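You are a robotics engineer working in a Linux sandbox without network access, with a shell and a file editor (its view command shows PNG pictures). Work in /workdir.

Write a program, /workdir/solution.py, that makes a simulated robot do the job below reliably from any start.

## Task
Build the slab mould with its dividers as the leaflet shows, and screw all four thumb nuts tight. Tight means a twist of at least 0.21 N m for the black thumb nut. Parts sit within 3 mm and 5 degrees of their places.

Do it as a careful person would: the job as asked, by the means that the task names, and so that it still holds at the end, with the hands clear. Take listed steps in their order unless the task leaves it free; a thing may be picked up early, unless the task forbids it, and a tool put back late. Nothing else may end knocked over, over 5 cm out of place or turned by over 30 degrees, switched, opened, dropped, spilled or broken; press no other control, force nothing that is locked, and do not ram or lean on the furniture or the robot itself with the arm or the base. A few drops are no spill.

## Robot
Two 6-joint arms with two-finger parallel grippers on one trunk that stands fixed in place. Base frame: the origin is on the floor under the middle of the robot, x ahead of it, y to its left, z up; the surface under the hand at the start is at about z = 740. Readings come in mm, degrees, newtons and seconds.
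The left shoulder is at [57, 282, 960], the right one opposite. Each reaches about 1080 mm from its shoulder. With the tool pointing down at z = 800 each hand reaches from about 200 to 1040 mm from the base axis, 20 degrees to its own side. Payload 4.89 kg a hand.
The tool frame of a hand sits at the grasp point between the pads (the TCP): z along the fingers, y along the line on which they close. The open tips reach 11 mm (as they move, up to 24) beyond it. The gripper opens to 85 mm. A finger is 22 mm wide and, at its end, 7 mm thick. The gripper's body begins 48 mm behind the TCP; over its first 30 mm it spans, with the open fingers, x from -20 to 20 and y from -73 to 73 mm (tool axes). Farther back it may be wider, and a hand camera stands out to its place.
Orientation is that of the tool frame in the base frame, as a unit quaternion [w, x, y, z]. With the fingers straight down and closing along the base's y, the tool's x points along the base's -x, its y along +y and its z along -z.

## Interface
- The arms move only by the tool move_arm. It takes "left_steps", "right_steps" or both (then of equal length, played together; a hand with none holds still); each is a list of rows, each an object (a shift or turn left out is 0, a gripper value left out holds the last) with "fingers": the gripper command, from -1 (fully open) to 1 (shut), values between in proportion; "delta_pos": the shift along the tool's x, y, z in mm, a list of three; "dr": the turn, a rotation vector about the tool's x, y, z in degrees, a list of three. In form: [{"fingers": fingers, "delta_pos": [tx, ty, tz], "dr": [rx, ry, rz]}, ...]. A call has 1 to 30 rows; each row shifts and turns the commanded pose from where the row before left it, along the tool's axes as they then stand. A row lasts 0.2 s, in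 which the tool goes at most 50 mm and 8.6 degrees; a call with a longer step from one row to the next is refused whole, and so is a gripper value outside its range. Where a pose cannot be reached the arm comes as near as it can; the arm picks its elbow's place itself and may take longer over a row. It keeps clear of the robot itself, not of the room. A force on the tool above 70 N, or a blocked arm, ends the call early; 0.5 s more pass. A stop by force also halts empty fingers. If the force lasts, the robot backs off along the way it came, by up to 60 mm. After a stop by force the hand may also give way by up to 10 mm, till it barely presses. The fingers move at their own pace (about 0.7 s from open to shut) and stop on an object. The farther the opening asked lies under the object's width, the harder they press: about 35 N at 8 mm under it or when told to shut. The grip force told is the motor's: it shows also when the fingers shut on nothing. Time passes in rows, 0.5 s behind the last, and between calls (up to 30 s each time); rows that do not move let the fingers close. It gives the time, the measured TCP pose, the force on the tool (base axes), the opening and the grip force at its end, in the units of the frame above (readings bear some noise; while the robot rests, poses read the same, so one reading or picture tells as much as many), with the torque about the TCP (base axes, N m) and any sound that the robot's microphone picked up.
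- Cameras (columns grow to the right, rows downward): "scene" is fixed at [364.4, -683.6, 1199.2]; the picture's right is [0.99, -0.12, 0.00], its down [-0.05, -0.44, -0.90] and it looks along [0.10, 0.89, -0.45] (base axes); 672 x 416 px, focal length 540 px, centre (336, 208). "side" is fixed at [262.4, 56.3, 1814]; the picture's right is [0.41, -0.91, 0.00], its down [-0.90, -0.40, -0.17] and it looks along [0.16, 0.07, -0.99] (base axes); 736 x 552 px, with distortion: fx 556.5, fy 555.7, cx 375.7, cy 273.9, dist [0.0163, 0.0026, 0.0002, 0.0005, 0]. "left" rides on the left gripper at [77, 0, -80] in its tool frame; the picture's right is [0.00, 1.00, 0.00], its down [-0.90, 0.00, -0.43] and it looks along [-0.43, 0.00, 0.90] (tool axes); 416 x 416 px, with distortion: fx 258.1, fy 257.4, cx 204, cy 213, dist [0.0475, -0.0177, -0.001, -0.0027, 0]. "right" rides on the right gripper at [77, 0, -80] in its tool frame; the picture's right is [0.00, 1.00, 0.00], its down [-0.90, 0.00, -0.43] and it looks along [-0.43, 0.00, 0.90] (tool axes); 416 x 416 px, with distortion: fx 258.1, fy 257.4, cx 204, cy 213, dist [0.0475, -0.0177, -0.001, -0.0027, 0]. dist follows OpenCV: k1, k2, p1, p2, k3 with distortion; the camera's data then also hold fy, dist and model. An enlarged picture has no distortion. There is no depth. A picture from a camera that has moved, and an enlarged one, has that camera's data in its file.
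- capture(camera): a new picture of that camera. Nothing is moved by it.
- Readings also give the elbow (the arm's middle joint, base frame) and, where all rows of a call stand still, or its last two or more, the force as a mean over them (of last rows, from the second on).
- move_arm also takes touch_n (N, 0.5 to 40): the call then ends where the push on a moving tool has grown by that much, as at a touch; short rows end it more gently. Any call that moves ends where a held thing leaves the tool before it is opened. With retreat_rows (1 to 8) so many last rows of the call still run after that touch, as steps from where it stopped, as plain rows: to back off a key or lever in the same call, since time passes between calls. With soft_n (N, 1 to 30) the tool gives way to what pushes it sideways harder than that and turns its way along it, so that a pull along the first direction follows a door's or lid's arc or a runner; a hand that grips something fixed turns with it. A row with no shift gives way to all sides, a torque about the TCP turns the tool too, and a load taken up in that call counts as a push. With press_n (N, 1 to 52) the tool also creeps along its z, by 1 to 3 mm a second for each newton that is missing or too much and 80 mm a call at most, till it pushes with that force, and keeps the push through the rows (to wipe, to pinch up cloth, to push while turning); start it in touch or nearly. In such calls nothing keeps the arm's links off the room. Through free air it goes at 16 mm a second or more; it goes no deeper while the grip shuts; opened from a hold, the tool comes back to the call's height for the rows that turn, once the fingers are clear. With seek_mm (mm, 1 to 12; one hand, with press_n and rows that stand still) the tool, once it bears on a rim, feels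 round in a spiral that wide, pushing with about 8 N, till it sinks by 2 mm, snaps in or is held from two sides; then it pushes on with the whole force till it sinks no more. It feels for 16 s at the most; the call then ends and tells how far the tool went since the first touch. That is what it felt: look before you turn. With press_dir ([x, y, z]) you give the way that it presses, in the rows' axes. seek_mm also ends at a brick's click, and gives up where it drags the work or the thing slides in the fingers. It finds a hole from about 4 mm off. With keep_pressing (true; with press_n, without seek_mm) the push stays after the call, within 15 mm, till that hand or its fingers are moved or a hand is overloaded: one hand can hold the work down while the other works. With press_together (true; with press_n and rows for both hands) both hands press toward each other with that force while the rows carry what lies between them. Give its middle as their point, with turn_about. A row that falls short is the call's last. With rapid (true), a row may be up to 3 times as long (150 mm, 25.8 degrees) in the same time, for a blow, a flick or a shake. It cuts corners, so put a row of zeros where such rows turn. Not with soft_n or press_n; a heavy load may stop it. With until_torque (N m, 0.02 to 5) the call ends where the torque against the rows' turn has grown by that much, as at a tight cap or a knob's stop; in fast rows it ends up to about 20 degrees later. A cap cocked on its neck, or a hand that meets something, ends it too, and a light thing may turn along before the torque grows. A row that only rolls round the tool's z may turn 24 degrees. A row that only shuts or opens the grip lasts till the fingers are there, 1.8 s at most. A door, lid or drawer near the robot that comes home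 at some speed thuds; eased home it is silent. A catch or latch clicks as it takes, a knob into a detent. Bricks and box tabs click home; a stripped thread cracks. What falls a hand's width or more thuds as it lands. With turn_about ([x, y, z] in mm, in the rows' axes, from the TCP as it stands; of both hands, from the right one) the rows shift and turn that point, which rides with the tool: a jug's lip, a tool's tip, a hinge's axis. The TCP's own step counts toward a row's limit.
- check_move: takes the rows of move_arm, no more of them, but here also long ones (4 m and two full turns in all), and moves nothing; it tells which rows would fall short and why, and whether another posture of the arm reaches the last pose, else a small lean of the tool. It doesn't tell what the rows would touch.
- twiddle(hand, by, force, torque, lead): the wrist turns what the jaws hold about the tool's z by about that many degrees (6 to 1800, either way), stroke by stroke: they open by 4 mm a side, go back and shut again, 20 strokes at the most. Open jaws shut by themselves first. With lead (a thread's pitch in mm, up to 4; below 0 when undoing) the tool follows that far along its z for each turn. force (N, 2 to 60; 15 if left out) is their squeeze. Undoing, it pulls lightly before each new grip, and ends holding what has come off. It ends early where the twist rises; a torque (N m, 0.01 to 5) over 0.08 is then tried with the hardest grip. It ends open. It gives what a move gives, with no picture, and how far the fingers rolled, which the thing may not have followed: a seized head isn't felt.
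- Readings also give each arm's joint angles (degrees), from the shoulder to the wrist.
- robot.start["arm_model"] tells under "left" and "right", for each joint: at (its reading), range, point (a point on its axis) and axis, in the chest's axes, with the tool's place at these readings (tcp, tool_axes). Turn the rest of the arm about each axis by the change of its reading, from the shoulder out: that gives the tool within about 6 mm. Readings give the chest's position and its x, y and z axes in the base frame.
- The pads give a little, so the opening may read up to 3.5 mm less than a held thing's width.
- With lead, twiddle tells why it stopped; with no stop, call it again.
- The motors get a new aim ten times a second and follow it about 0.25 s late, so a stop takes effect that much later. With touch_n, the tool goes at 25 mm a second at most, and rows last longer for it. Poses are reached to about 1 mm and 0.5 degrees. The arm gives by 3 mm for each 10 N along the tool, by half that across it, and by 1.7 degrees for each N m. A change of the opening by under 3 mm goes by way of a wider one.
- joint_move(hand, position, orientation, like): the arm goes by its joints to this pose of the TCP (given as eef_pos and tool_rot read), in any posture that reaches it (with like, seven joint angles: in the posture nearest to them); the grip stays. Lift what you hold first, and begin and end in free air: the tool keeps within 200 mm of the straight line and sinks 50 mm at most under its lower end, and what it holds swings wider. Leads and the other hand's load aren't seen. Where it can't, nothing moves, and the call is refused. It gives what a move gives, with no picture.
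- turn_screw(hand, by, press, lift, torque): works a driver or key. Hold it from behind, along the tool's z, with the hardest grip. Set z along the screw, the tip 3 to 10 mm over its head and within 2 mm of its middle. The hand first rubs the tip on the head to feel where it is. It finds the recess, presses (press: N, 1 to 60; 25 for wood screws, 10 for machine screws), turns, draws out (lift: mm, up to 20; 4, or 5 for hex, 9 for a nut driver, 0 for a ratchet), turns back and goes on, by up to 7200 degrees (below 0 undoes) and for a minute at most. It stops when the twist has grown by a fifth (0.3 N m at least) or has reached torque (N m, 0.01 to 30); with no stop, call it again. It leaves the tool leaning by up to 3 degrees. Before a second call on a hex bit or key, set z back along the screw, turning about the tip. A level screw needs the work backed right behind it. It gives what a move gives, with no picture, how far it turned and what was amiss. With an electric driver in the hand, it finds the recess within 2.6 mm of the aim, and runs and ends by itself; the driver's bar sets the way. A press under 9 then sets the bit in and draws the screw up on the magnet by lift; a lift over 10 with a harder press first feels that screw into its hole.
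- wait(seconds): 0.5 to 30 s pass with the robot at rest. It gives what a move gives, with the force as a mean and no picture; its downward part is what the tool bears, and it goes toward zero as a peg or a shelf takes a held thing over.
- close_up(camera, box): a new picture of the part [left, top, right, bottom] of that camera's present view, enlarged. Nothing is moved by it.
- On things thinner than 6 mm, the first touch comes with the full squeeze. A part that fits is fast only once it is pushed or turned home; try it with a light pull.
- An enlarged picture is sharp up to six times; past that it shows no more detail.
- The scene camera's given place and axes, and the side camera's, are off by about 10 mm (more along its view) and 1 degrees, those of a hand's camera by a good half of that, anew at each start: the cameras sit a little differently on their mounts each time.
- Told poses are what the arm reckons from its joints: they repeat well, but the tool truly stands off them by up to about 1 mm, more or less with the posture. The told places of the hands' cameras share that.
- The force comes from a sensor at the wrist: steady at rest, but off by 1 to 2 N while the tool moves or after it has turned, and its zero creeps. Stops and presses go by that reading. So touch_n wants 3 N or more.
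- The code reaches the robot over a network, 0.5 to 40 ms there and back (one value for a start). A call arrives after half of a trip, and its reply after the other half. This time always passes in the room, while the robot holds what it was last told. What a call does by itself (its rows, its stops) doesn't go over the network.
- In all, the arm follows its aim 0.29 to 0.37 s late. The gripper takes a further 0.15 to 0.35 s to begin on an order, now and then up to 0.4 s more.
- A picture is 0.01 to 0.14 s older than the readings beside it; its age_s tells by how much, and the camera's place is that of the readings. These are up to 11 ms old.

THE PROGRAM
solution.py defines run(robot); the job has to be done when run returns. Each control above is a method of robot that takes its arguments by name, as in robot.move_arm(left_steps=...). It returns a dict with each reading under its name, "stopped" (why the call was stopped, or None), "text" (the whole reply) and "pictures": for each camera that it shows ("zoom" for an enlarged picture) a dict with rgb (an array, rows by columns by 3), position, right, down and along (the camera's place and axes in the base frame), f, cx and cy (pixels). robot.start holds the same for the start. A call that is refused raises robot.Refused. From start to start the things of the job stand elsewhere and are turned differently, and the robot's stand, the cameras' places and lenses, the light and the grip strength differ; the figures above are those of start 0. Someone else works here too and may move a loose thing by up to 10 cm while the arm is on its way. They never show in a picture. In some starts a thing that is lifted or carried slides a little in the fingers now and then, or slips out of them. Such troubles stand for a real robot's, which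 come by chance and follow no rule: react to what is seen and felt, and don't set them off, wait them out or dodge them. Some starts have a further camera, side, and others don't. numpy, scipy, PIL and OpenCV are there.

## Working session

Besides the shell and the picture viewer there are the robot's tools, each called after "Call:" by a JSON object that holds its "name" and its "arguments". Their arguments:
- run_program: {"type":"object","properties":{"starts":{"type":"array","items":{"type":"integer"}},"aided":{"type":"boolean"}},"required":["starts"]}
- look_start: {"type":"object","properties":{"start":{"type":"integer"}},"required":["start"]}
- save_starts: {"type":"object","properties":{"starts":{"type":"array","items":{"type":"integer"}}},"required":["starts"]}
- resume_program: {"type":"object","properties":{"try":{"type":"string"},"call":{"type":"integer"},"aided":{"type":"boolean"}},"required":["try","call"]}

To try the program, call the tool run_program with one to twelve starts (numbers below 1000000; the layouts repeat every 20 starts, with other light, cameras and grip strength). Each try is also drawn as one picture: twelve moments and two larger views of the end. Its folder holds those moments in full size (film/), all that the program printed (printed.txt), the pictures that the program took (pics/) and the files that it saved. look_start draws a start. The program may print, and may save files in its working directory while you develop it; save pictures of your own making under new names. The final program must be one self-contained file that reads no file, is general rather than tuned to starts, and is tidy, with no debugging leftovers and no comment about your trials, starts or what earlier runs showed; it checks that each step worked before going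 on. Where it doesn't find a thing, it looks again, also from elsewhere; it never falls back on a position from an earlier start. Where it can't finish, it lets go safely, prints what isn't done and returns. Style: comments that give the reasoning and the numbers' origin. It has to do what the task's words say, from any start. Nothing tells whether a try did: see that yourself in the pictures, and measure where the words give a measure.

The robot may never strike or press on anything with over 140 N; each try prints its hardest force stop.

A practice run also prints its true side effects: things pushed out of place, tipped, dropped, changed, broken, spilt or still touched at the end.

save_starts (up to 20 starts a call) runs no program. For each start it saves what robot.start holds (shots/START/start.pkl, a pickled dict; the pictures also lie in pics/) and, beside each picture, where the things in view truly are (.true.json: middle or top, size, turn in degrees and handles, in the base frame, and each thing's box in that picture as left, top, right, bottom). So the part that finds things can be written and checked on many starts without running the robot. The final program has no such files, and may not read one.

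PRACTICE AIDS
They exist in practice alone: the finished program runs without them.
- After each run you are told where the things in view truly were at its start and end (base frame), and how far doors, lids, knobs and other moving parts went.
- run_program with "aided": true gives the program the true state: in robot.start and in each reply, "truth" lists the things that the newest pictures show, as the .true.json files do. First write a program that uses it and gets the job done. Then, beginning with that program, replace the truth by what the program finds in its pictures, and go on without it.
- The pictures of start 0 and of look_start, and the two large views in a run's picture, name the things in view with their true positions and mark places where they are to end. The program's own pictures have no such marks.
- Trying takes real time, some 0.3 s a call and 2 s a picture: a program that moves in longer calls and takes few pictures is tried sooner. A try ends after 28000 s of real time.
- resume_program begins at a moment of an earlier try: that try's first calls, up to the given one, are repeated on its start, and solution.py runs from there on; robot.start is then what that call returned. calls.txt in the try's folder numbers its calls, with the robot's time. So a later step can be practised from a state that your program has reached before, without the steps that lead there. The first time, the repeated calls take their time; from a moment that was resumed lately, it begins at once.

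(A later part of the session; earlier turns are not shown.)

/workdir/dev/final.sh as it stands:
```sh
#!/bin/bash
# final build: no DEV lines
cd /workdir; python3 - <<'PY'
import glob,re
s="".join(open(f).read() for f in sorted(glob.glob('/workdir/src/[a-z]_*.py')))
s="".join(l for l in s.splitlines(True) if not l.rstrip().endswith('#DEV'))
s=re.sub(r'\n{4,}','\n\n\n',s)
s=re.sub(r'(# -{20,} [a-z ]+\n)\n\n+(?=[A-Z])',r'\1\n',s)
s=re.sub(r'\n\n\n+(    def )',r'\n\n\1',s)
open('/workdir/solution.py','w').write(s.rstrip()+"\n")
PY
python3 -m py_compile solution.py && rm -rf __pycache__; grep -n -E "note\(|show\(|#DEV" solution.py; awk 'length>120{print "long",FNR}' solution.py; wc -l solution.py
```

```bash
cd /workdir; dev/final.sh; for s in 101 102 104 105 106; do echo "=== $s"; sed -n '/@@ laid down/,$p' runs/038_start$s/log.txt | grep -E "^(==|!!|@@|####|guesses|  fits|  bare|TIME|stopped|  placed)" | grep -v "felt a touch\|touch" | cut -c1-170 | head -24; done; grep -h "TRUE new place.*divider" runs/038_start10[12456]/log.txt | head -3
```

```text
1806 solution.py
=== 101
@@ laid down (0, 8, 9)
!! failure: laid down
#### saved at call 447 done 4 t 708.3
guesses fallen long divider [(0.79, 539.0, -341.0, 744.0), (0.79, 536.0, -338.0, 764.0), (0.7, 536.0, -335.0, 792.0), (0.55, 536.0, -329.0, 820.0)]
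  fits [537.47 -341.08 742.86 | -172.29 0.00 0.00] along 1.00 across 1.00 g 0.00 [(np.float64(0.25), np.float64(0.95), 743), (np.float64(0.25), np.float64(0.95), 743), (n
  bare {(-1, -1): 0.0, (-1, 1): 1.0, (1, -1): 0.19135802469135801, (1, 1): 1.0}
== draw aside 25.0
stopped: stopped in row 8 (right hand): the force on the tool changed by as much as was asked; the commanded pose now lies on the row's line, as far along as the tool got
#### saved at call 479 done 4 t 788.8
guesses long divider [(0.73, 526.0, -250.0, 814.0), (0.33, 312.0, -378.0, 814.0)]
!!TRUE new place long divider [541.0, -365.0, 742.0] yaw 8.0 tilt 90 call 487 t 814.9
  fits [292.67 -376.88 813.84 | 90.02 0.00 0.00] along 0.00 across 0.46 g 0.00 [(np.float64(0.0), np.float64(0.46), 814)]
  fits [527.56 -249.22 813.29 | 6.06 0.00 0.00] along 1.00 across 1.00 g 0.00 [(np.float64(1.0), np.float64(1.0), 813)]
== far long divider right t 851.3 grip [0.00 0.00 -4.00 | 0.00 0.00 0.00]
stopped: stopped in row 20 (right hand): the force on the tool changed by as much as was asked; the commanded pose now lies on the row's line, as far along as the tool go
stopped: stopped in row 11 (right hand): the force on the tool changed by as much as was asked; the commanded pose now lies on the row's line, as far along as the tool go
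  placed -0.53
#### saved at call 555 done 5 t 946.7
guesses long divider [(0.33, 312.0, 616.0, 814.0)]
  fits [295.07 471.94 814.02 | 90.00 0.00 0.00] along 0.00 across 0.51 g 0.00 [(np.float64(0.0), np.float64(0.51), 814)]
guesses fallen long divider [(0.87, 542.0, -365.0, 744.0), (0.83, 539.0, -362.0, 764.0), (0.79, 539.0, -356.0, 792.0), (0.5, 539.0, -350.0, 820.0)]
  fits [540.87 -365.24 742.88 | -172.27 0.00 0.00] along 1.00 across 1.00 g -0.00 [(np.float64(0.25), np.float64(0.96), 743), (np.float64(0.25), np.float64(0.96), 743), (
  bare {(-1, -1): 1.0, (-1, 1): 1.0, (1, -1): 1.0, (1, 1): 1.0}
== fallen long divider right [540.87 -365.24 742.88 | -172.27 0.00 0.00] [55.00 0.00 6.18 | 0.00 0.00 0.00]
=== 102
@@ laid down (1, 8, 9)
!! failure: laid down
#### saved at call 458 done 5 t 719.5
guesses fallen long divider [(0.85, 644.0, -305.0, 764.0), (0.91, 647.0, -305.0, 792.0), (0.69, 647.0, -308.0, 820.0)]
  fits [643.61 -305.91 768.23 | 173.29 0.00 0.00] along 1.00 across 1.00 g -0.00 [(np.float64(1.0), np.float64(1.0), 768), (np.float64(1.0), np.float64(1.0), 768), (np.fl
  bare {(-1, -1): 0.0, (-1, 1): 1.0, (1, -1): 0.0, (1, 1): 1.0}
== draw aside 25.0
stopped: stopped in row 8 (right hand): the force on the tool changed by as much as was asked; the commanded pose now lies on the row's line, as far along as the tool got
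#### saved at call 494 done 5 t 804.1
guesses long divider [(0.42, 354.0, -448.0, 814.0), (0.34, 354.0, -2.0, 814.0), (0.33, 354.0, 372.0, 814.0)]
!!TRUE new place long divider [639.0, -348.0, 742.0] yaw -7.0 tilt 90 call 499 t 823.1
  fits [346.01 -413.38 813.78 | 89.90 0.00 0.00] along 0.50 across 0.50 g -0.00 [(np.float64(0.5), np.float64(0.5), 814)]
guesses long divider [(0.43, 354.0, -446.0, 814.0), (0.35, 354.0, 376.0, 814.0), (0.32, 354.0, 144.0, 814.0), (0.25, 354.0, 604.0, 814.0)]
  fits [345.30 122.65 814.34 | 90.00 0.00 0.00] along 0.50 across 0.50 g 0.00 [(np.float64(0.5), np.float64(0.5), 814)]
guesses fallen long divider [(0.84, 638.0, -350.0, 744.0), (0.82, 644.0, -347.0, 764.0), (0.7, 647.0, -344.0, 792.0), (0.49, 647.0, -344.0, 820.0)]
  fits [639.03 -347.45 742.60 | 173.13 0.00 0.00] along 0.99 across 0.95 g -0.00 [(np.float64(0.99), np.float64(0.95), 743), (np.float64(0.99), np.float64(0.95), 743), (n
  bare {(-1, -1): 0.0, (-1, 1): 1.0, (1, -1): 0.0, (1, 1): 1.0}
== draw aside 25.0
stopped: stopped in row 8 (right hand): the force on the tool changed by as much as was asked; the commanded pose now lies on the row's line, as far along as the tool got
#### saved at call 578 done 5 t 991.1
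!!TRUE new place long divider [636.0, -372.0, 742.0] yaw -7.0 tilt 90 call 583 t 998.9
  fits [636.04 -371.73 742.70 | 173.17 0.00 0.00] along 1.00 across 1.00 g -0.00 [(np.float64(1.0), np.float64(1.0), 743), (np.float64(1.0), np.float64(1.0), 743), (np.fl
  bare {(-1, -1): 1.0, (-1, 1): 1.0, (1, -1): 1.0, (1, 1): 1.0}
== draw aside 25.0
=== 104
@@ laid down (0, 8, 7)
!! failure: laid down
#### saved at call 516 done 6 t 810.5
guesses fallen short divider [(0.82, 515.0, -260.0, 744.0), (0.84, 515.0, -263.0, 764.0), (0.76, 518.0, -266.0, 792.0)]
  fits [516.15 -262.97 769.03 | -178.42 0.00 0.00] along 0.99 across 1.00 g 0.00 [(np.float64(0.33), np.float64(0.95), 769), (np.float64(0.33), np.float64(0.95), 769), (n
  bare {(-1, -1): 0.0, (-1, 1): 0.0, (1, -1): 0.0, (1, 1): 0.0}
== fallen short divider left [516.15 -262.97 769.03 | -178.42 0.00 0.00] [-55.00 0.00 6.18 | 180.00 0.00 0.00]
stopped: stopped in row 13 (left hand): the force on the tool changed by as much as was asked; the commanded pose now lies on the row's line, as far along as the tool got
stopped: stopped in row 14 (right hand): the force on the tool changed by as much as was asked; the commanded pose now lies on the row's line, as far along as the tool go
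stopped: stopped in row 11 (right hand): the force on the tool changed by as much as was asked; the commanded pose now lies on the row's line, as far along as the tool go
  placed -0.78
#### saved at call 617 done 7 t 996.9
guesses short divider [(0.81, 510.0, -116.0, 814.0), (0.79, 514.0, -152.0, 814.0), (0.75, 514.0, -188.0, 814.0)]
  fits [513.93 -188.84 812.89 | 1.52 0.00 0.00] along 1.00 across 1.00 g 0.00 [(np.float64(1.0), np.float64(1.0), 813)]
== short divider 2 right t 1006.6 grip [0.00 0.00 -4.00 | 0.00 0.00 0.00]
stopped: stopped in row 14 (right hand): the force on the tool changed by as much as was asked; the commanded pose now lies on the row's line, as far along as the tool go
stopped: stopped in row 13 (right hand): the force on the tool changed by as much as was asked; the commanded pose now lies on the row's line, as far along as the tool go
  placed -0.78
#### saved at call 681 done 8 t 1100.5
  fits [512.72 -152.79 812.59 | 1.51 0.00 0.00] along 1.00 across 1.00 g 0.00 [(np.float64(1.0), np.float64(1.0), 813)]
== short divider 3 right t 1108.4 grip [0.00 0.00 -4.00 | 0.00 0.00 0.00]
stopped: stopped in row 14 (right hand): the force on the tool changed by as much as was asked; the commanded pose now lies on the row's line, as far along as the tool go
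stopped: stopped in row 11 (right hand): the force on the tool changed by as much as was asked; the commanded pose now lies on the row's line, as far along as the tool go
  placed -0.88
=== 105
@@ laid down (0, -8, 14)
!! failure: laid down
#### saved at call 547 done 6 t 840.6
guesses fallen short divider [(0.66, 527.0, -188.0, 744.0), (0.66, 524.0, -194.0, 764.0), (0.57, 524.0, -200.0, 792.0)]
  fits [523.43 -192.26 768.50 | 4.17 0.00 0.00] along 0.98 across 1.00 g 0.00 [(np.float64(0.47), np.float64(0.41), 744), (np.float64(0.98), np.float64(1.0), 768), (np.fl
  bare {(-1, -1): 0.0, (-1, 1): 0.0, (1, -1): 0.0, (1, 1): 0.0}
== fallen short divider left [523.43 -192.26 768.50 | 4.17 0.00 0.00] [-55.00 0.00 6.18 | 180.00 0.00 0.00]
stopped: stopped in row 15 (left hand): the force on the tool changed by as much as was asked; the commanded pose now lies on the row's line, as far along as the tool got
!! failure: the hand met something on its way to the fallen short divider
#### saved at call 586 done 6 t 929.9
guesses short divider [(0.75, 516.0, -80.0, 814.0), (0.72, 518.0, -118.0, 814.0), (0.61, 524.0, -148.0, 814.0)]
  fits [520.55 -147.75 812.12 | 4.15 0.00 0.00] along 1.00 across 1.00 g -0.00 [(np.float64(1.0), np.float64(1.0), 812)]
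== short divider 2 left t 941.7 grip [0.00 0.00 -4.00 | 0.00 0.00 0.00]
!!TRUE new place short divider [523.0, -186.0, 768.0] yaw 3.0 tilt 90 call 606 t 960.4
stopped: stopped in row 13 (left hand): the force on the tool changed by as much as was asked; the commanded pose now lies on the row's line, as far along as the tool got
stopped: stopped in row 11 (left hand): the force on the tool changed by as much as was asked; the commanded pose now lies on the row's line, as far along as the tool got
  placed -0.59
#### saved at call 648 done 7 t 1028.1
  fits [517.89 -112.48 812.33 | 4.22 0.00 0.00] along 1.00 across 1.00 g 0.00 [(np.float64(1.0), np.float64(1.0), 812)]
== short divider 1 left t 1036.3 grip [0.00 0.00 -4.00 | 0.00 0.00 0.00]
stopped: stopped in row 13 (left hand): the force on the tool changed by as much as was asked; the commanded pose now lies on the row's line, as far along as the tool got
stopped: stopped in row 11 (left hand): the force on the tool changed by as much as was asked; the commanded pose now lies on the row's line, as far along as the tool got
  placed -0.49
#### saved at call 710 done 8 t 1122.6
=== 106
@@ laid down (0, -8, 14)
!! failure: laid down
#### saved at call 481 done 4 t 757.3
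guesses fallen long divider [(0.63, 530.0, -368.0, 744.0), (0.63, 530.0, -368.0, 764.0), (0.46, 533.0, -368.0, 792.0), (0.5, 533.0, -356.0, 820.0)]
  fits [530.92 -363.45 769.16 | -9.07 0.00 0.00] along 0.99 across 1.00 g -0.00 [(np.float64(0.25), np.float64(0.95), 769), (np.float64(0.25), np.float64(0.95), 769), (np
  bare {(-1, -1): 1.0, (-1, 1): 0.0, (1, -1): 1.0, (1, 1): 0.0}
== fallen long divider right [530.92 -363.45 769.16 | -9.07 0.00 0.00] [55.00 0.00 6.18 | 0.00 0.00 0.00]
stopped: stopped in row 14 (right hand): the force on the tool changed by as much as was asked; the commanded pose now lies on the row's line, as far along as the tool go
!! failure: the hand met something on its way to the fallen long divider
#### saved at call 518 done 4 t 843.2
guesses long divider [(0.62, 538.0, -326.0, 815.0), (0.35, 272.0, -482.0, 815.0)]
  fits [537.26 -324.48 812.86 | 171.25 0.00 0.00] along 1.00 across 0.95 g -0.00 [(np.float64(1.0), np.float64(0.95), 813)]
== far long divider right t 873.0 grip [0.00 0.00 -4.00 | 180.00 0.00 0.00]
!!TRUE new place short divider [548.0, -254.0, 783.0] yaw -9.0 tilt 3 call 549 t 908.9
!!TRUE new place short divider [543.0, -289.0, 783.0] yaw -9.0 tilt 4 call 549 t 908.9
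stopped: stopped in row 19 (right hand): the force on the tool changed by as much as was asked; the commanded pose now lies on the row's line, as far along as the tool go
stopped: stopped in row 12 (right hand): the force on the tool changed by as much as was asked; the commanded pose now lies on the row's line, as far along as the tool go
  placed -0.5
#### saved at call 578 done 5 t 966.6
guesses long divider [(0.36, 270.0, -478.0, 814.0)]
guesses fallen long divider [(0.78, 530.0, -359.0, 745.0), (0.82, 533.0, -359.0, 765.0), (0.83, 530.0, -362.0, 793.0), (0.65, 530.0, -362.0, 821.0)]
  fits [531.33 -359.52 769.09 | -8.46 0.00 0.00] along 1.00 across 1.00 g -0.00 [(np.float64(0.25), np.float64(0.96), 769), (np.float64(0.25), np.float64(0.96), 769), (np
  bare {(-1, -1): 1.0, (-1, 1): 0.0, (1, -1): 1.0, (1, 1): 0.0}
== fallen long divider right [531.33 -359.52 769.09 | -8.46 0.00 0.00] [55.00 0.00 6.18 | 0.00 0.00 0.00]
!!TRUE new place long divider [538.0, -340.0, 742.0] yaw 8.0 tilt 90 call 447 t 708.3
!!TRUE new place long divider [541.0, -365.0, 742.0] yaw 8.0 tilt 90 call 487 t 814.9
!!TRUE new place long divider [643.0, -307.0, 768.0] yaw -7.0 tilt 90 call 458 t 719.5
```

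```bash
cd /workdir; ls; wc -l solution.py src/*; cat dev/final.sh; diff solution.py solution_036.py.bak
```

```text
dev
pics
runs
shots
solution.py
solution_036.py.bak
src
src_020
src_024
src_028
src_029
src_032
src_035
src_036
start0
view
  1806 solution.py
    98 src/a_geometry.py
   117 src/b_kit.py
   190 src/c_vision.py
   183 src/d_fit.py
   230 src/e_hand.py
  1032 src/f_job.py
  3656 total
#!/bin/bash
# final build: no DEV lines
cd /workdir; python3 - <<'PY'
import glob,re
s="".join(open(f).read() for f in sorted(glob.glob('/workdir/src/[a-z]_*.py')))
s="".join(l for l in s.splitlines(True) if not l.rstrip().endswith('#DEV'))
s=re.sub(r'\n{4,}','\n\n\n',s)
s=re.sub(r'(# -{20,} [a-z ]+\n)\n\n+(?=[A-Z])',r'\1\n',s)
s=re.sub(r'\n\n\n+(    def )',r'\n\n\1',s)
open('/workdir/solution.py','w').write(s.rstrip()+"\n")
PY
python3 -m py_compile solution.py && rm -rf __pycache__; grep -n -E "note\(|show\(|#DEV" solution.py; awk 'length>120{print "long",FNR}' solution.py; wc -l solution.py
972d971
<         self.drawn_from = None  # where a fallen part lay when it was last drawn aside
1172c1171
<     def find_part(self, seats, fallen_first):
---
>     def find_part(self, seats):
1175a1175
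>         One that was dropped may lie in the way of others, so it comes first.
1181c1181
<             for shape in filter(None, (kind.fallen, kind) if fallen_first else (kind, kind.fallen if again else None)):
---
>             for shape in filter(None, (kind.fallen, kind) if self.dropped else (kind, kind.fallen if again else None)):
1391,1395d1390
<     def in_the_way(self, place):
<         """Whether a fallen part lies on the mould, or on top of parts that stand."""
<         on_mould = np.all(np.abs(apply(inv(self.mould), place[:3, 3])[:2]) < np.array(BASE_SIZE) / 2 + 15)
<         return on_mould or place[2, 3] > self.table + WALL_TOP + 10
< 
1399c1394
<         If the fingers seem to have no room beside the part, it is drawn aside instead, and None is given.
---
>         If the fingers have no room beside the part, it is drawn aside instead, and None is given.
1404,1407c1399
<         # On top of the mould, or on the rack, no bare ground shows beside a part. There, and where it
<         # would not be drawn aside, the fingers feel for their room.
<         by_feel = (place[2, 3] > self.table + 10 + (WALL_TOP if self.in_the_way(place) else kind.rest)
<                    or self.drawn_from is not None and apart(self.drawn_from, place) < 5)
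---
>         on_top = place[2, 3] > self.table + WALL_TOP + 10      # of the mould or the rack
1413c1405
<                 if ((by_feel or min(bare[end, -1], bare[end, 1]) > 0.85) and giver.stretch(goal) < REACH
---
>                 if ((on_top or min(bare[end, -1], bare[end, 1]) > 0.85) and giver.stretch(goal) < REACH
1418d1409
<         self.drawn_from = place
1736,1743c1727,1731
<         # A part that was dropped comes first, since it may hinder others. But after a few failures
<         # another part of the kind gets its turn; that may make room as well.
<         kind, change = seats[0].kind, number % 3 == 2
<         standing, fallen = self.guesses.get(kind), self.guesses.get(kind.fallen)
<         if change and standing and not self.perched(kind, standing[0][:3, 3]):
<             standing.append(standing.pop(0))
<         waits = change and fallen and not self.in_the_way(fallen[0])
<         hand, shape, place = self.find_part(seats, fallen_first=self.dropped and not waits)
---
>         # After a few failures another part of the kind gets its turn; that may make room as well.
>         guesses = self.guesses.get(seats[0].kind)
>         if number % 3 == 2 and guesses and not self.perched(seats[0].kind, guesses[0][:3, 3]):
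>             guesses.append(guesses.pop(0))
>         hand, shape, place = self.find_part(seats)
```

```bash
cd /workdir; cat src/f_job.py
```

```text
# ---------------------------------------------------------------------------- the job

def show(frame):  #DEV
    return "[%.2f %.2f %.2f | %.2f %.2f %.2f]" % (*frame[:3, 3], *angles(frame))  #DEV


def note(*words):  #DEV
    print(*words, flush=True)  #DEV


TOLD_TABLE = 740.0          # the table's height as the robot's description gives it; it is measured anew
MAP_LOW, MAP_HIGH = (170.0, -680.0), (930.0, 840.0)     # the table as far as the arms reach
REACH = 870.0               # Hand.stretch up to which the arm still has room to move
CRAMPED = 280.0             # Hand.stretch under which a hand at the table meets the robot itself
SHOULDER_ROOM = 380.0       # Hand.stretch under which an arm's shoulder is in the other hand's way
# The leaflet's easel stands behind the base: its foot this far from the mould's middle, and
# reaching at most this far to either side. It leans back by 0.4 mm for each mm of height.
EASEL_FOOT, EASEL_SIDE, EASEL_LEAN = 127.0, 290.0, 0.4
EASEL_ROOM = 150.0          # what that leaves, with 30 mm to spare, at the height of a carried part
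MOST_YAW = 125.0            # beyond that the hand's camera stands out toward the easel
# The room's walls stand 360 mm behind the mould and 785 mm to its left. The wrist is 80 mm
# thick, and the left one stands out by 210 mm.
BACK_ROOM, LEFT_ROOM = 280.0, 570.0
# How high over the table a fallen part is looked for: it may lie on the base, the walls, the
# dividers or their rack. Its size in a plan is near enough within 14 mm of the right level.
FALLEN_LEVELS = (0.0, 20.0, 48.0, 76.0)
GIVERS_SHIFT = 55.0         # from a part's middle; that leaves 15 mm between the two grippers
SLIDE = 7.0                 # allowance for a part that has slid down a little in the fingers
# What the fingertips may read on a part that sits: the 3 mm asked for, less the up to 1.5 mm
# that the arm gives when it presses. Below that the part is missing.
SITS_FROM, SITS_TO = -4.0, 1.5
TIGHT = 0.3                 # N m: the 0.21 asked for, and twice the torque reading's scatter
FIRM = 0.4                  # N m: about where the pads slip on a nut, at the hardest grip
WOUND_BACK = 85.0           # the hand's yaw on a stud, so that it has room to turn clockwise
STROKE = 170.0              # of the wrist on a nut, from there
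FIRST_TURN = 150.0          # of a nut before it is first let go: half a millimetre of thread
ATTEMPTS = 9                # for one part


class Seat:
    """A place on the mould: the part's pose there, in the mould's frame, and what guides it in.

    A guide is (pose of a part that is there already, its kind, a point in that part's frame):
    the middle of a groove or slot. A stud is (pose of its tip, None, its middle).
    """

    def __init__(self, name, kind, place, guides=(), ledges=()):
        self.name, self.kind, self.place, self.guides = name, kind, place, guides
        # How far over its seat the part may catch on something, from the highest down.
        self.ledges = [z - (place[2, 3] - kind.height) for z in ledges]

    def poses(self):
        """A part without grooves fits either way round."""
        return [self.place] if self.kind.grooved else [self.place, self.place @ pose(yaw=180)]


def leaflet():
    """The seats, in one list for each step of the leaflet."""
    def stud(x, y):
        return pose(x * STUD_X, y * STUD_Y, STUD_TOP), None, np.zeros(3)

    def guide(seat, point):
        local = apply(inv(seat.place), [*point, seat.place[2, 3]])
        return seat.place, seat.kind, local

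    long_walls = [Seat(f"{name} long wall", LONG_WALL, pose(0, y * STUD_Y, WALL_TOP, 90 + 90 * y),
                       [stud(-1, y), stud(1, y)], [STUD_TOP, STUD_SHOULDER]) for y, name in ((-1, "far"), (1, "near"))]
    short_walls = [Seat(f"{name} short wall", SHORT_WALL, pose(x * SHORT_WALL_X, 0, WALL_TOP, 90 * x),
                        [guide(wall, (x * SHORT_WALL_X, y * (STUD_Y - 7.5))) for wall, y in zip(long_walls, (-1, 1))],
                        [WALL_TOP]) for x, name in ((-1, "right"), (1, "left"))]
    long_dividers = [Seat(f"{name} long divider", LONG_DIVIDER, pose(0, y * LONG_DIVIDER_Y, DIVIDER_TOP),
                          [guide(wall, (x * (SHORT_WALL_X - 5.5), y * LONG_DIVIDER_Y))
                           for wall, x in zip(short_walls, (-1, 1))],
                          [WALL_TOP]) for y, name in ((-1, "far"), (1, "near"))]
    # Chamfers guide the short dividers on all sides, so the studs place them well enough.
    near_studs = [stud(-1, 1), stud(1, 1)]
    short_dividers = [Seat(f"short divider {k + 1}", SHORT_DIVIDER, pose(x, 0, DIVIDER_TOP, 90),
                           near_studs, [DIVIDER_TOP, WALL_TOP, DIVIDER_TOP / 2])
                      for k, x in enumerate(SHORT_DIVIDER_X)]
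    batten_top = WALL_TOP + BATTEN.height
    battens = [Seat(f"{name} batten", BATTEN, pose(x * STUD_X, 0, batten_top, 90),
                    near_studs, [STUD_TOP, STUD_SHOULDER]) for x, name in ((-1, "right"), (1, "left"))]
    # The nuts go on from left to right, so that each arm can take those on its own side.
    nuts = [[Seat(f"{depth} {side} thumb nut", NUT, pose(x * STUD_X, y * STUD_Y, batten_top + NUT.height),
                  [stud(x, y)], [STUD_TOP])]
            for x, side in ((1, "left"), (-1, "right")) for y, depth in ((-1, "far"), (1, "near"))]
    return [long_walls, short_walls, long_dividers, short_dividers, battens, *nuts]


def stopovers(kind):
    """Where a part can be stood on the mould, within reach of both hands and a quarter turn from its seats.

    Walls stand on the liner, battens on the dividers, nuts on the middle of a batten.
    """
    if kind.perch is None:
        return []
    spots = [(x * STUD_X, 0) for x in (-1, 1)] if kind is NUT else [(0, yaw) for yaw in (0, 180)]
    return [Seat("stopover", kind, pose(x, 0, kind.perch + kind.height, yaw)) for x, yaw in spots]


class Held:
    """A part in a hand, or under it: its pose in the hand's frame, and where it came from."""

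    def __init__(self, hand, kind, place, gripped=False):
        self.hand, self.kind, self.origin = hand, kind, place
        self.in_hand = inv(hand.pose) @ place
        if gripped:     # the flat pads centre the part and set it square
            yaw, pitch, _ = angles(self.in_hand)
            yaw = yaw if kind is NUT else 180 * round(yaw / 180)
            self.in_hand = pose(self.in_hand[0, 3], 0, self.in_hand[2, 3], yaw, pitch)

    def sight(self, free, search):
        """The fit of the part's outline in a new picture, and its pose in the hand by that."""
        hand, outline = self.hand, self.kind.outline
        if self.kind is not NUT:
            # The camera sees the part from beside the fingers to a little behind itself. Of the
            # edges across the part, only those below the camera are taken.
            x = apply(self.in_hand, outline[:, :3])[:, 0] - hand.lens[0]
            seen = (x > -22) & (x < np.where(np.abs(outline[:, 4]) > 0.99, -hand.lens[0] - 16, 20))
            if self.kind.width < 10:
                # A sheet's side, seen at a glancing angle, can pass for its top: that edge is left out.
                seen &= outline[:, 4] * apply(inv(self.in_hand), hand.lens)[1] < self.kind.width / 2 + 0.3
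            outline = outline[seen]
        view = hand.zoom(apply(hand.pose @ self.in_hand, outline[:, :3]), 8)
        fit = Fit([view], view.hand @ self.in_hand, outline, self.kind, free, search)
        note("  sight", show(inv(self.in_hand) @ inv(view.hand) @ fit.pose), f"{fit.along:.2f} {fit.across:.2f} g {getattr(fit, 'growth', 0):.2f}", "gap", hand.gap)  #DEV
        return fit, inv(view.hand) @ fit.pose

    def is_gripped(self):
        """Checks the grip by the opening and by eye, and takes the part's place between the pads from that."""
        if not self.kind.width - 3.5 < self.hand.gap < self.kind.width + 2:
            return False
        if self.kind in (NUT_BOSS_UP, NUT_ON_RIM):      # their outlines hold only from above
            return True
        fit, in_hand = self.sight(SHIFT, 3)
        self.in_hand[1, 3] = in_hand[1, 3]
        return fit.across > 0.5

    def feet(self):
        return apply(self.in_hand, [(x * self.kind.length / 2, 0, -self.kind.height) for x in (-1, 1)])

    def loaded_end(self, force, torque):
        """Which end bears a push from below: 1 or -1 along the hand's x, 0 for both."""
        lever = -1000 * torque[1] / max(force[2], 1.0) - self.in_hand[0, 3]
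        return int(np.sign(lever)) if abs(lever) > self.kind.length / 4 else 0

    def search(self, aim, force, end):
        """Poses of the hand that move a caught end round in rings, while the other end stays.

        A ring begins where a chamfer would push the part: along the sideways force.
        """
        middle = pose(self.in_hand[0, 3])
        first = math.atan2(force[1], force[0])
        for radius in (1.0, 1.8, 2.6):
            for turn in first + np.linspace(0, 2 * math.pi, 8, endpoint=False):
                x, y = radius * math.cos(turn), radius * math.sin(turn)
                swing = math.degrees(end * y / self.kind.length)
                yield aim @ middle @ pose(x, y / 2 if end else y, 0, swing) @ inv(middle)


class Job:
    def __init__(self, robot):
        self.robot = robot
        self.left, self.right = Hand(robot, "left"), Hand(robot, "right")
        self.active = None
        self.mould = None
        self.home = None        # the mould's middle where it was first seen; the room is reckoned from it
        self.overview = []
        self.guesses = {}       # for each kind, where loose parts were seen
        self.dropped = False    # whether a part has slipped out since the last one was fitted
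        self.drawn_from = None  # where a fallen part lay when it was last drawn aside
        self.steps = leaflet()
        self.done = []

    @property
    def table(self):
        return TOLD_TABLE if self.mould is None else self.mould[2, 3] - LINER_OVER_TABLE

    @property
    def clear(self):
        """The height of the TCP at which open fingers pass over all parts, nuts on the studs too."""
        return self.table + 145

    def open_seats(self):
        return [seat for step in self.steps for seat in step if seat not in self.done]

    # ------------------------------------------------------------------------ getting about

    def other(self, hand):
        return self.left if hand is self.right else self.right

    def parking(self, hand, upright=False):
        """Out at its own side; or folded upright, which turns the arm's shoulder away from the table."""
        if upright:
            return pose(260, 280 * hand.outward, 1360)
        y = min(520.0, (0.0 if self.home is None else self.home[1]) + LEFT_ROOM - 140) if hand is self.left else -520.0
        return pose(420, y, 1040, yaw_of(hand.aim) if hand.held else 0)

    def park(self, hand, upright=False):
        hand.travel(self.parking(hand, upright), over=950)

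    def use(self, hand, spot=None):
        """Clears the other arm out of this hand's way, also to a spot; calibrates its camera at its first use."""
        other = self.other(hand)
        upright = spot is not None and other.stretch(spot) < SHOULDER_ROOM
        if apart(other.aim, self.parking(other, upright)) > 5:
            if self.active is hand:
                self.park(hand)
            self.park(other, upright)
        self.active = hand
        if hand.liner_height is None:
            self.calibrate(hand)
        self.mould = at_height(self.mould, hand.liner_height)
        return hand

    def carry_height(self, held):
        """The TCP's height at which the part's foot passes 30 mm over the nuts on the studs."""
        return self.table + 130 + held.kind.height - held.in_hand[2, 3]

    def move(self, hand, goal, gap=None):
        """Takes a hand, and what it holds, over all parts to a pose, keeping in front of the easel."""
        over = self.carry_height(hand.held) if hand.held else self.clear
        ends = hand.held.feet() if hand.held else np.array([(0, y, 0) for y in (-50, 50)])
        limit = self.home[0] + EASEL_ROOM
        stops = []
        if abs(yaw_of(goal) - yaw_of(hand.aim)) > 25:
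            x, y, z = hand.aim[:3, 3]
            x = min(x, limit - np.linalg.norm(ends[:, :2], axis=1).max())
            stops = [pose(x, y, z, yaw_of(end)) for end in (hand.aim, goal)]
        if abs(goal[1, 3] - hand.aim[1, 3]) > 60:
            for end in [goal] if stops else [hand.aim, goal]:
                excess = apply(end, ends)[:, 0].max() - limit
                stops += [shifted(end, -excess)] if excess > 0 else []
        for stop in stops:
            hand.travel(at_height(stop, max(stop[2, 3], over)), over)
        hand.travel(goal, over, gap)

    def within_room(self, goal):
        """A viewing pose, drawn in as far as it takes to keep the hand off the easel and the walls."""
        x, y, z = goal[:3, 3] - (*self.home, self.table)
        excess = apply(goal, [0, 0, WRIST_HEIGHT])[0] - self.home[0] - BACK_ROOM
        if abs(y) < EASEL_SIDE + 80:
            excess = max(excess, x + 45 - EASEL_FOOT - EASEL_LEAN * z)
        return shifted(goal, -max(excess, 0), -max(y + 50 - LEFT_ROOM, 0))

    def can_take(self, hand, goal):
        return hand.stretch(goal) < REACH and abs(yaw_of(goal)) < MOST_YAW and hand.can_roll_to(goal)

    # ------------------------------------------------------------------------ looking round

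    def look_down(self, hand, x, y):
        """A picture from 420 mm over the table, above the easel; it covers some 320 by 600 mm."""
        goal = hand.over((x, y, self.table), 420, pitch=12)
        hand.travel(goal if self.home is None else self.within_room(goal), over=self.table + 210, gap=FULL_GAP)
        return hand.look()

    def find_mould(self, hand):
        """Finds the liner from high up, looking where it was last and then all over the table."""
        spots = [(540, 90), (420, -60), (420, 300), (660, 300), (660, -60)]
        if self.mould is not None:
            spots.insert(0, (self.mould[0, 3] + 10, self.mould[1, 3]))
        for x, y in spots:
            x = min(x, hand.axis[0] + math.sqrt(max(740 ** 2 - (y - hand.axis[1]) ** 2, 300 ** 2)))
            view = self.look_down(hand, x, y)
            guess = Plan([view], self.table + LINER_OVER_TABLE, MAP_LOW, MAP_HIGH, 2.0).liner()
            if guess is not None:
                fit = Fit([view], guess, LINER_OUTLINE, "liner", LEVEL, search=8, reach=5)
                note("mould", fit)  #DEV
                self.mould = fit.pose if fit.sure() else guess
                self.home = self.mould[:2, 3] if self.home is None else self.home
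                return
        raise Trouble("the mould base is not to be seen")

    def calibrate(self, hand):
        """Finds how the hand's camera really sits, from views of the liner at many poses.

        Heights tell the camera's lean, shifts its turn, yaws its place beside the fingers and
< truncated lines 278-757 >
...), np.round(force, 1), np.round(torque, 2))  #DEV
            # A push at one end shows in the torque as well. The readings scatter by 0.5 N, and a
            # batten tips in the fingers at 2.4 N, so a light push of that sort counts if it is read twice.
            before, one_sided = one_sided, (force[2] + 2000 * abs(torque[1]) / held.kind.length) / 2
            push = max(force[2], one_sided)
            caught = push > 2.2 or min(one_sided, before) > 1.2
            if caught and height < seated:
                return True
            if max(np.linalg.norm(force[:2]), abs(torque[2]) / 0.1) > (3.0 if caught else 1.4):
                # It rubs: give way by what the arm's springiness has stored.
                aim = aim @ pose(*np.clip(0.3 * force[:2], -0.9, 0.9), 0, np.clip(1.7 * torque[2], -0.4, 0.4))
            elif caught and height < min(held.kind.grip_depth, seat.ledges[-1] - 3):
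                return True     # past all ledges: it must have slid far down in the fingers
            elif caught:
                end = held.loaded_end(force, torque)
                if height < caught_at - 2.5 or end not in (0, caught_end):
                    caught_at, caught_end, search = height, end, held.search(aim, force, end)
                    note("  search", end)  #DEV
                # It slides on the ledge under a light push, and sinks where it fits.
                z = aim[2, 3] + (push > 4.5)
                if (aim := next(search, None)) is None:
                    return False
                aim = at_height(aim, z)
            elif any(-4 < height - ledge < SLIDE + 6 for ledge in ledges):
                # Near a ledge it goes step by step, since a touch on the move pushes too hard.
                aim = raised(aim, -1 if push > 1.2 else -2)
            else:
                stop = max([ledge + SLIDE + 3 for ledge in ledges if ledge < height] + [-8])
                touched = hand.feel_down(goal[2, 3] + stop, 2.5, 5)
                aim, height = hand.aim, hand.pose[2, 3] - goal[2, 3]
                if stop < 0 and height < seated:
                    note("  seated", touched, show(inv(goal) @ hand.pose))  #DEV
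                    return touched
                if touched:
                    ledges.append(height)
            hand.follow([aim], still=3)
        return False

    def press_home(self, hand, kind, place):
        """Presses on the middle of a part's top with the shut fingers; gives how high that stands over its seat."""
        hand.open_to(0)
        # Turned across the part, the 22 mm wide tips cannot miss even a sheet's edge.
        yaw = yaw_of(hand.aim)
        above = pose(*place[:2, 3], hand.aim[2, 3], yaw - math.copysign(90, yaw - hand.heading(place)))
        hand.go(above)
        hand.feel_down(place[2, 3] + TIP_REACH - 8, 1.5, touch=8)
        high = hand.pose[2, 3] - TIP_REACH - place[2, 3]
        note("  placed", round(high, 2))  #DEV
        hand.go(above, gap=kind.opening)
        if high < SITS_FROM:
            raise Slipped(f"the {kind.name} is not in its seat")
        return high

    def fit_part(self, held, grip, seat, target):
        """Puts the held part into its seat, and makes sure that it sits."""
        hand, kind, origin, place = held.hand, held.kind, held.origin, self.mould @ target
        for _ in range(2):
            try:
                if not self.insert(held, seat, place):
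                    self.lift(held)
                    continue
                self.release(held)
            except Slipped:     # right over its seat, it may well have dropped in
                if apart(hand.pose @ held.in_hand, place) > 4:
                    raise
            high = self.press_home(hand, kind, place)
            if high < SITS_TO:
                return
            held = self.grasp(hand, kind, raised(place, high), grip)
            held.origin = origin
            self.lift(held)
        raise Trouble(f"the {seat.name} does not go in")

    def fit_nut(self, held, seat, target):
        """Sets the held nut on its stud and turns it down till it is tight."""
        hand, thread = held.hand, seat.ledges[0] - 1    # the stud's chamfer enters without turning
        goal = self.mould @ target @ inv(held.in_hand)
        try:
            self.line_up(held, seat, goal)
            hand.feel_down(goal[2, 3] + 2, 1.0)
        except Slipped:         # right over its stud, it may well have dropped onto it
            if apart(hand.pose, goal) > 4:
                raise
            high = self.press_home(hand, NUT, self.mould @ target)
            hand.go(at_height(goal, hand.aim[2, 3]), raised(goal, high))
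        note("  nut down", show(inv(goal) @ hand.pose))  #DEV
        if not -3 < hand.pose[2, 3] - goal[2, 3] - thread < SLIDE + 1:
            raise Trouble(f"the {seat.name} does not meet its stud")
        # The thread must have the nut before the fingers first let go, so they give it its first turn.
        start = raised(hand.aim, -0.5)      # 1.5 N more
        hand.follow([start] + hand.line(start, start @ pose(z=-THREAD_PITCH * FIRST_TURN / 360, yaw=-FIRST_TURN)))
        hand.open_to(NUT.opening)
        hand.held, sunk = None, THREAD_PITCH * FIRST_TURN / 360
        for _ in range(7):
            # Each time the hand is wound back, and takes hold at its full depth again.
            hand.go(raised(goal, max(thread - sunk, 0)))
            rolled, tight = hand.twiddle(1800, TIGHT)
            sunk += THREAD_PITCH * rolled / 360
            note("  twiddled", rolled, tight, show(inv(goal) @ hand.pose), "gap", hand.gap)  #DEV
            if hand.gap < NUT.width:
                raise Slipped(f"the {seat.name} has come off its stud")
            if tight and sunk > thread - 2 and self.tighten(hand, goal):
                hand.go(raised(hand.aim, NUT.grip_depth + 10), speed=15)
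                return
        raise GiveUp(f"the {seat.name} does not run down its thread and come tight")

    def tighten(self, hand, goal):
        """Pulls up a nut that has run down. True if it then stands the twist that counts as tight.

        The twist is higher on the move than at rest, so the first stop comes early: firm strokes follow it.
        """
        for torque in (FIRM, FIRM, TIGHT):
            hand.go(goal)
            _, reached = hand.twiddle(STROKE, torque)
            note("  tighten", torque, hand.reply["fingers rolled"], reached)  #DEV
        return reached

    # ------------------------------------------------------------------------ the order of work

    def find_way(self, hand, place, seats, skip):
        """(hand, the part's pose as it sees that, way) to one of the seats, trying this hand first; or None."""
        for hand in (hand, self.other(hand)):
            if not (seats and self.ways(hand, seats[0].kind, place, seats)):
                continue
            if hand is not self.active:     # each hand goes by its own camera
                seen = self.inspect(self.use(hand, place), seats[0].kind, place)
                place = place if seen is None else seen[1]
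            if (way := self.choose_way(hand, seats[0].kind, place, seats, skip)) is not None:
                return hand, place, way
        return None

    def make_ready(self, hand, kind, place):
        """Helps a part along that neither hand can take straight to its seat."""
        # A wrist may be unable to turn a wall's grooves inward in one go, or an arm to reach both ends of the way.
        if (found := self.find_way(hand, place, stopovers(kind), 0)) is not None:
            note("== stopover")  #DEV
            hand, place, (grip, _, target) = found
            self.guesses[kind][0] = self.set_down(self.pick(hand, kind, place, grip), self.mould @ target)
        elif kind is BATTEN and self.room(raised(place, TIP_REACH - kind.grip_depth), kind.opening) < 5:
            self.draw_aside(self.use(hand, place), place, math.copysign(22, -apply(inv(place), self.mould[:3, 3])[1]))
        else:
            self.guesses[kind].pop(0)
            raise Trouble(f"neither hand finds a way to take the {kind.name}")

    def attempt_standing(self, hand, place, seats, skip):
        """Takes a part that stands as it should. Gives the seat that it filled, or None if it only made it ready."""
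        kind = seats[0].kind
        if (found := self.find_way(hand, place, seats, skip)) is None:
            return self.make_ready(hand, kind, place)
        hand, place, (grip, seat, target) = found
        note("==", seat.name, hand.side, "t", hand.reply["time"], "grip", show(grip))  #DEV
        self.locate_seat(hand, grip, seat, target)
        held = self.pick(hand, kind, place, grip)
        if kind is NUT:
            self.fit_nut(held, seat, target)
        else:
            self.fit_part(held, grip, seat, target)
        self.guesses[kind].pop(0)
        return seat

    def attempt_fallen(self, hand, place, seats):
        """Takes a part that lies on its side. A wall is stood on the liner; a divider cannot stand but in its seat."""
        kind = seats[0].kind
        if (choice := self.choose_giver(hand, kind.fallen, place)) is None:
            return None
        giver, across = choice
        note("== fallen", kind.name, giver.side, show(place), show(across))  #DEV
        taker = self.use(self.other(giver))
        if (way := self.choose_way(taker, kind, None, stopovers(kind) or seats)) is None:
            raise Trouble(f"the {taker.side} hand finds no way to a seat for the {kind.name}")
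        grip, seat, target = way
        if seat in seats:
            self.locate_seat(taker, grip, seat, target)
        self.come_down(self.use(giver, place), kind.fallen, raised(place @ across, 20))
        held = self.hand_over(self.lift(self.grasp(giver, kind.fallen, place, across)), grip)
        self.guesses[kind.fallen].pop(0)
        if seat not in seats:
            self.guesses_for(kind).insert(0, self.set_down(held, self.mould @ target))
            self.dropped = False
            return None
        self.fit_part(held, grip, seat, target)
        return seat

    def attempt_tumbled(self, hand, kind, place):
        """Takes a nut that lies on its rim or boss up, and stands it on a batten the right way up."""
        yaws = range(0, 360, 180 if kind is NUT_ON_RIM else 45)
        grips = [pose(0, 0, TIP_REACH - kind.grip_depth, yaw) for yaw in yaws]
        grips.sort(key=lambda grip: abs(yaw_of(place @ grip)))
        for giver, grip in itertools.product((hand, self.other(hand)), grips):
            goal = place @ grip
            if (giver.stretch(goal) < REACH and giver.can_roll_to(goal) and self.room(goal, kind.opening) > 3
                    and self.can_dip(self.use(giver, place), goal)):
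                break
        else:
            self.guesses[NUT].append(self.guesses[NUT].pop(0))
            raise Trouble(f"neither hand finds a way to take the {kind.name}")
        note("== tumbled", kind.name, giver.side, show(place), show(grip))  #DEV
        self.come_down(giver, kind, raised(goal, kind.grip_depth + 12))
        held = self.turn_nut(self.lift(self.grasp(giver, kind, place, grip)))
        if (way := self.choose_way(held.hand, NUT, None, stopovers(NUT))) is None:
            raise Trouble(f"the {held.hand.side} hand finds no place to stand the thumb nut")
        self.guesses[NUT][0] = self.set_down(held, self.mould @ way[2])

    def attempt(self, seats, number):
        # A part that was dropped comes first, since it may hinder others. But after a few failures
        # another part of the kind gets its turn; that may make room as well.
        kind, change = seats[0].kind, number % 3 == 2
        standing, fallen = self.guesses.get(kind), self.guesses.get(kind.fallen)
        if change and standing and not self.perched(kind, standing[0][:3, 3]):
            standing.append(standing.pop(0))
        waits = change and fallen and not self.in_the_way(fallen[0])
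        hand, shape, place = self.find_part(seats, fallen_first=self.dropped and not waits)
        if shape in (NUT_BOSS_UP, NUT_ON_RIM):
            return self.attempt_tumbled(hand, shape, place)
        if shape is not shape.upright:
            return self.attempt_fallen(hand, place, seats)
        # What has failed twice is not tried a third time in the same way.
        return self.attempt_standing(hand, place, seats, skip=number // 2)

    def free_hands(self):
        """Raises empty hands clear, and puts back what a hand still holds."""
        for hand in (self.left, self.right):
            if hand.held is None and hand.aim[2, 3] < self.clear - 2:
                hand.go(at_height(hand.aim, self.clear), speed=20)
        for hand in (self.left, self.right):
            if hand.held is not None:
                self.use(hand, hand.held.origin)
                self.set_down(self.lift(hand.held), hand.held.origin)

    def fill(self, seats):
        """Fills one of a step's open seats."""
        for number in range(ATTEMPTS):
            try:
                self.free_hands()
                if (seat := self.attempt(seats, number)) is not None:
                    print(f"The {seat.name} is in place.")
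                    self.done.append(seat)
                    self.dropped = False
                    return
            # A picture that shows too little can also end a fit with an error of its arithmetic.
            except (Trouble, self.robot.Refused, ValueError, cv2.error) as trouble:
                print("Trying again:", trouble)
                note("!! failure:", trouble)  #DEV
                if isinstance(trouble, Slipped):
                    self.dropped, self.overview = True, []
        raise GiveUp(f"no {seats[0].kind.name} went in at {ATTEMPTS} attempts")

    def work(self):
        for step in self.steps:
            while seats := [seat for seat in step if seat not in self.done]:
                self.fill(seats)
        self.free_hands()
        self.park(self.active)

    def let_go(self):
        """Ends with empty hands: a part that cannot be put back is lowered till it bears on something."""
        with contextlib.suppress(Trouble, self.robot.Refused):
            self.free_hands()
        for hand in (self.left, self.right):
            if hand.held is not None:
                held, hand.held = hand.held, None
                with contextlib.suppress(self.robot.Refused):
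                    hand.feel_down(self.table + TIP_REACH + 2, 3)
                    hand.open_to(held.kind.opening)
                    hand.follow(hand.line(hand.aim, at_height(hand.aim, self.clear), 20))


def run(robot):
    job = Job(robot)
    try:
        job.work()
    except Exception as reason:     # whatever it was, the hands have to let go
        print("Stopped:", reason)
        job.let_go()
    left_over = [seat.name for seat in job.open_seats()]
    print("Not done: " + ", ".join(left_over) if left_over else "The mould is built and its four nuts are tight.")
```

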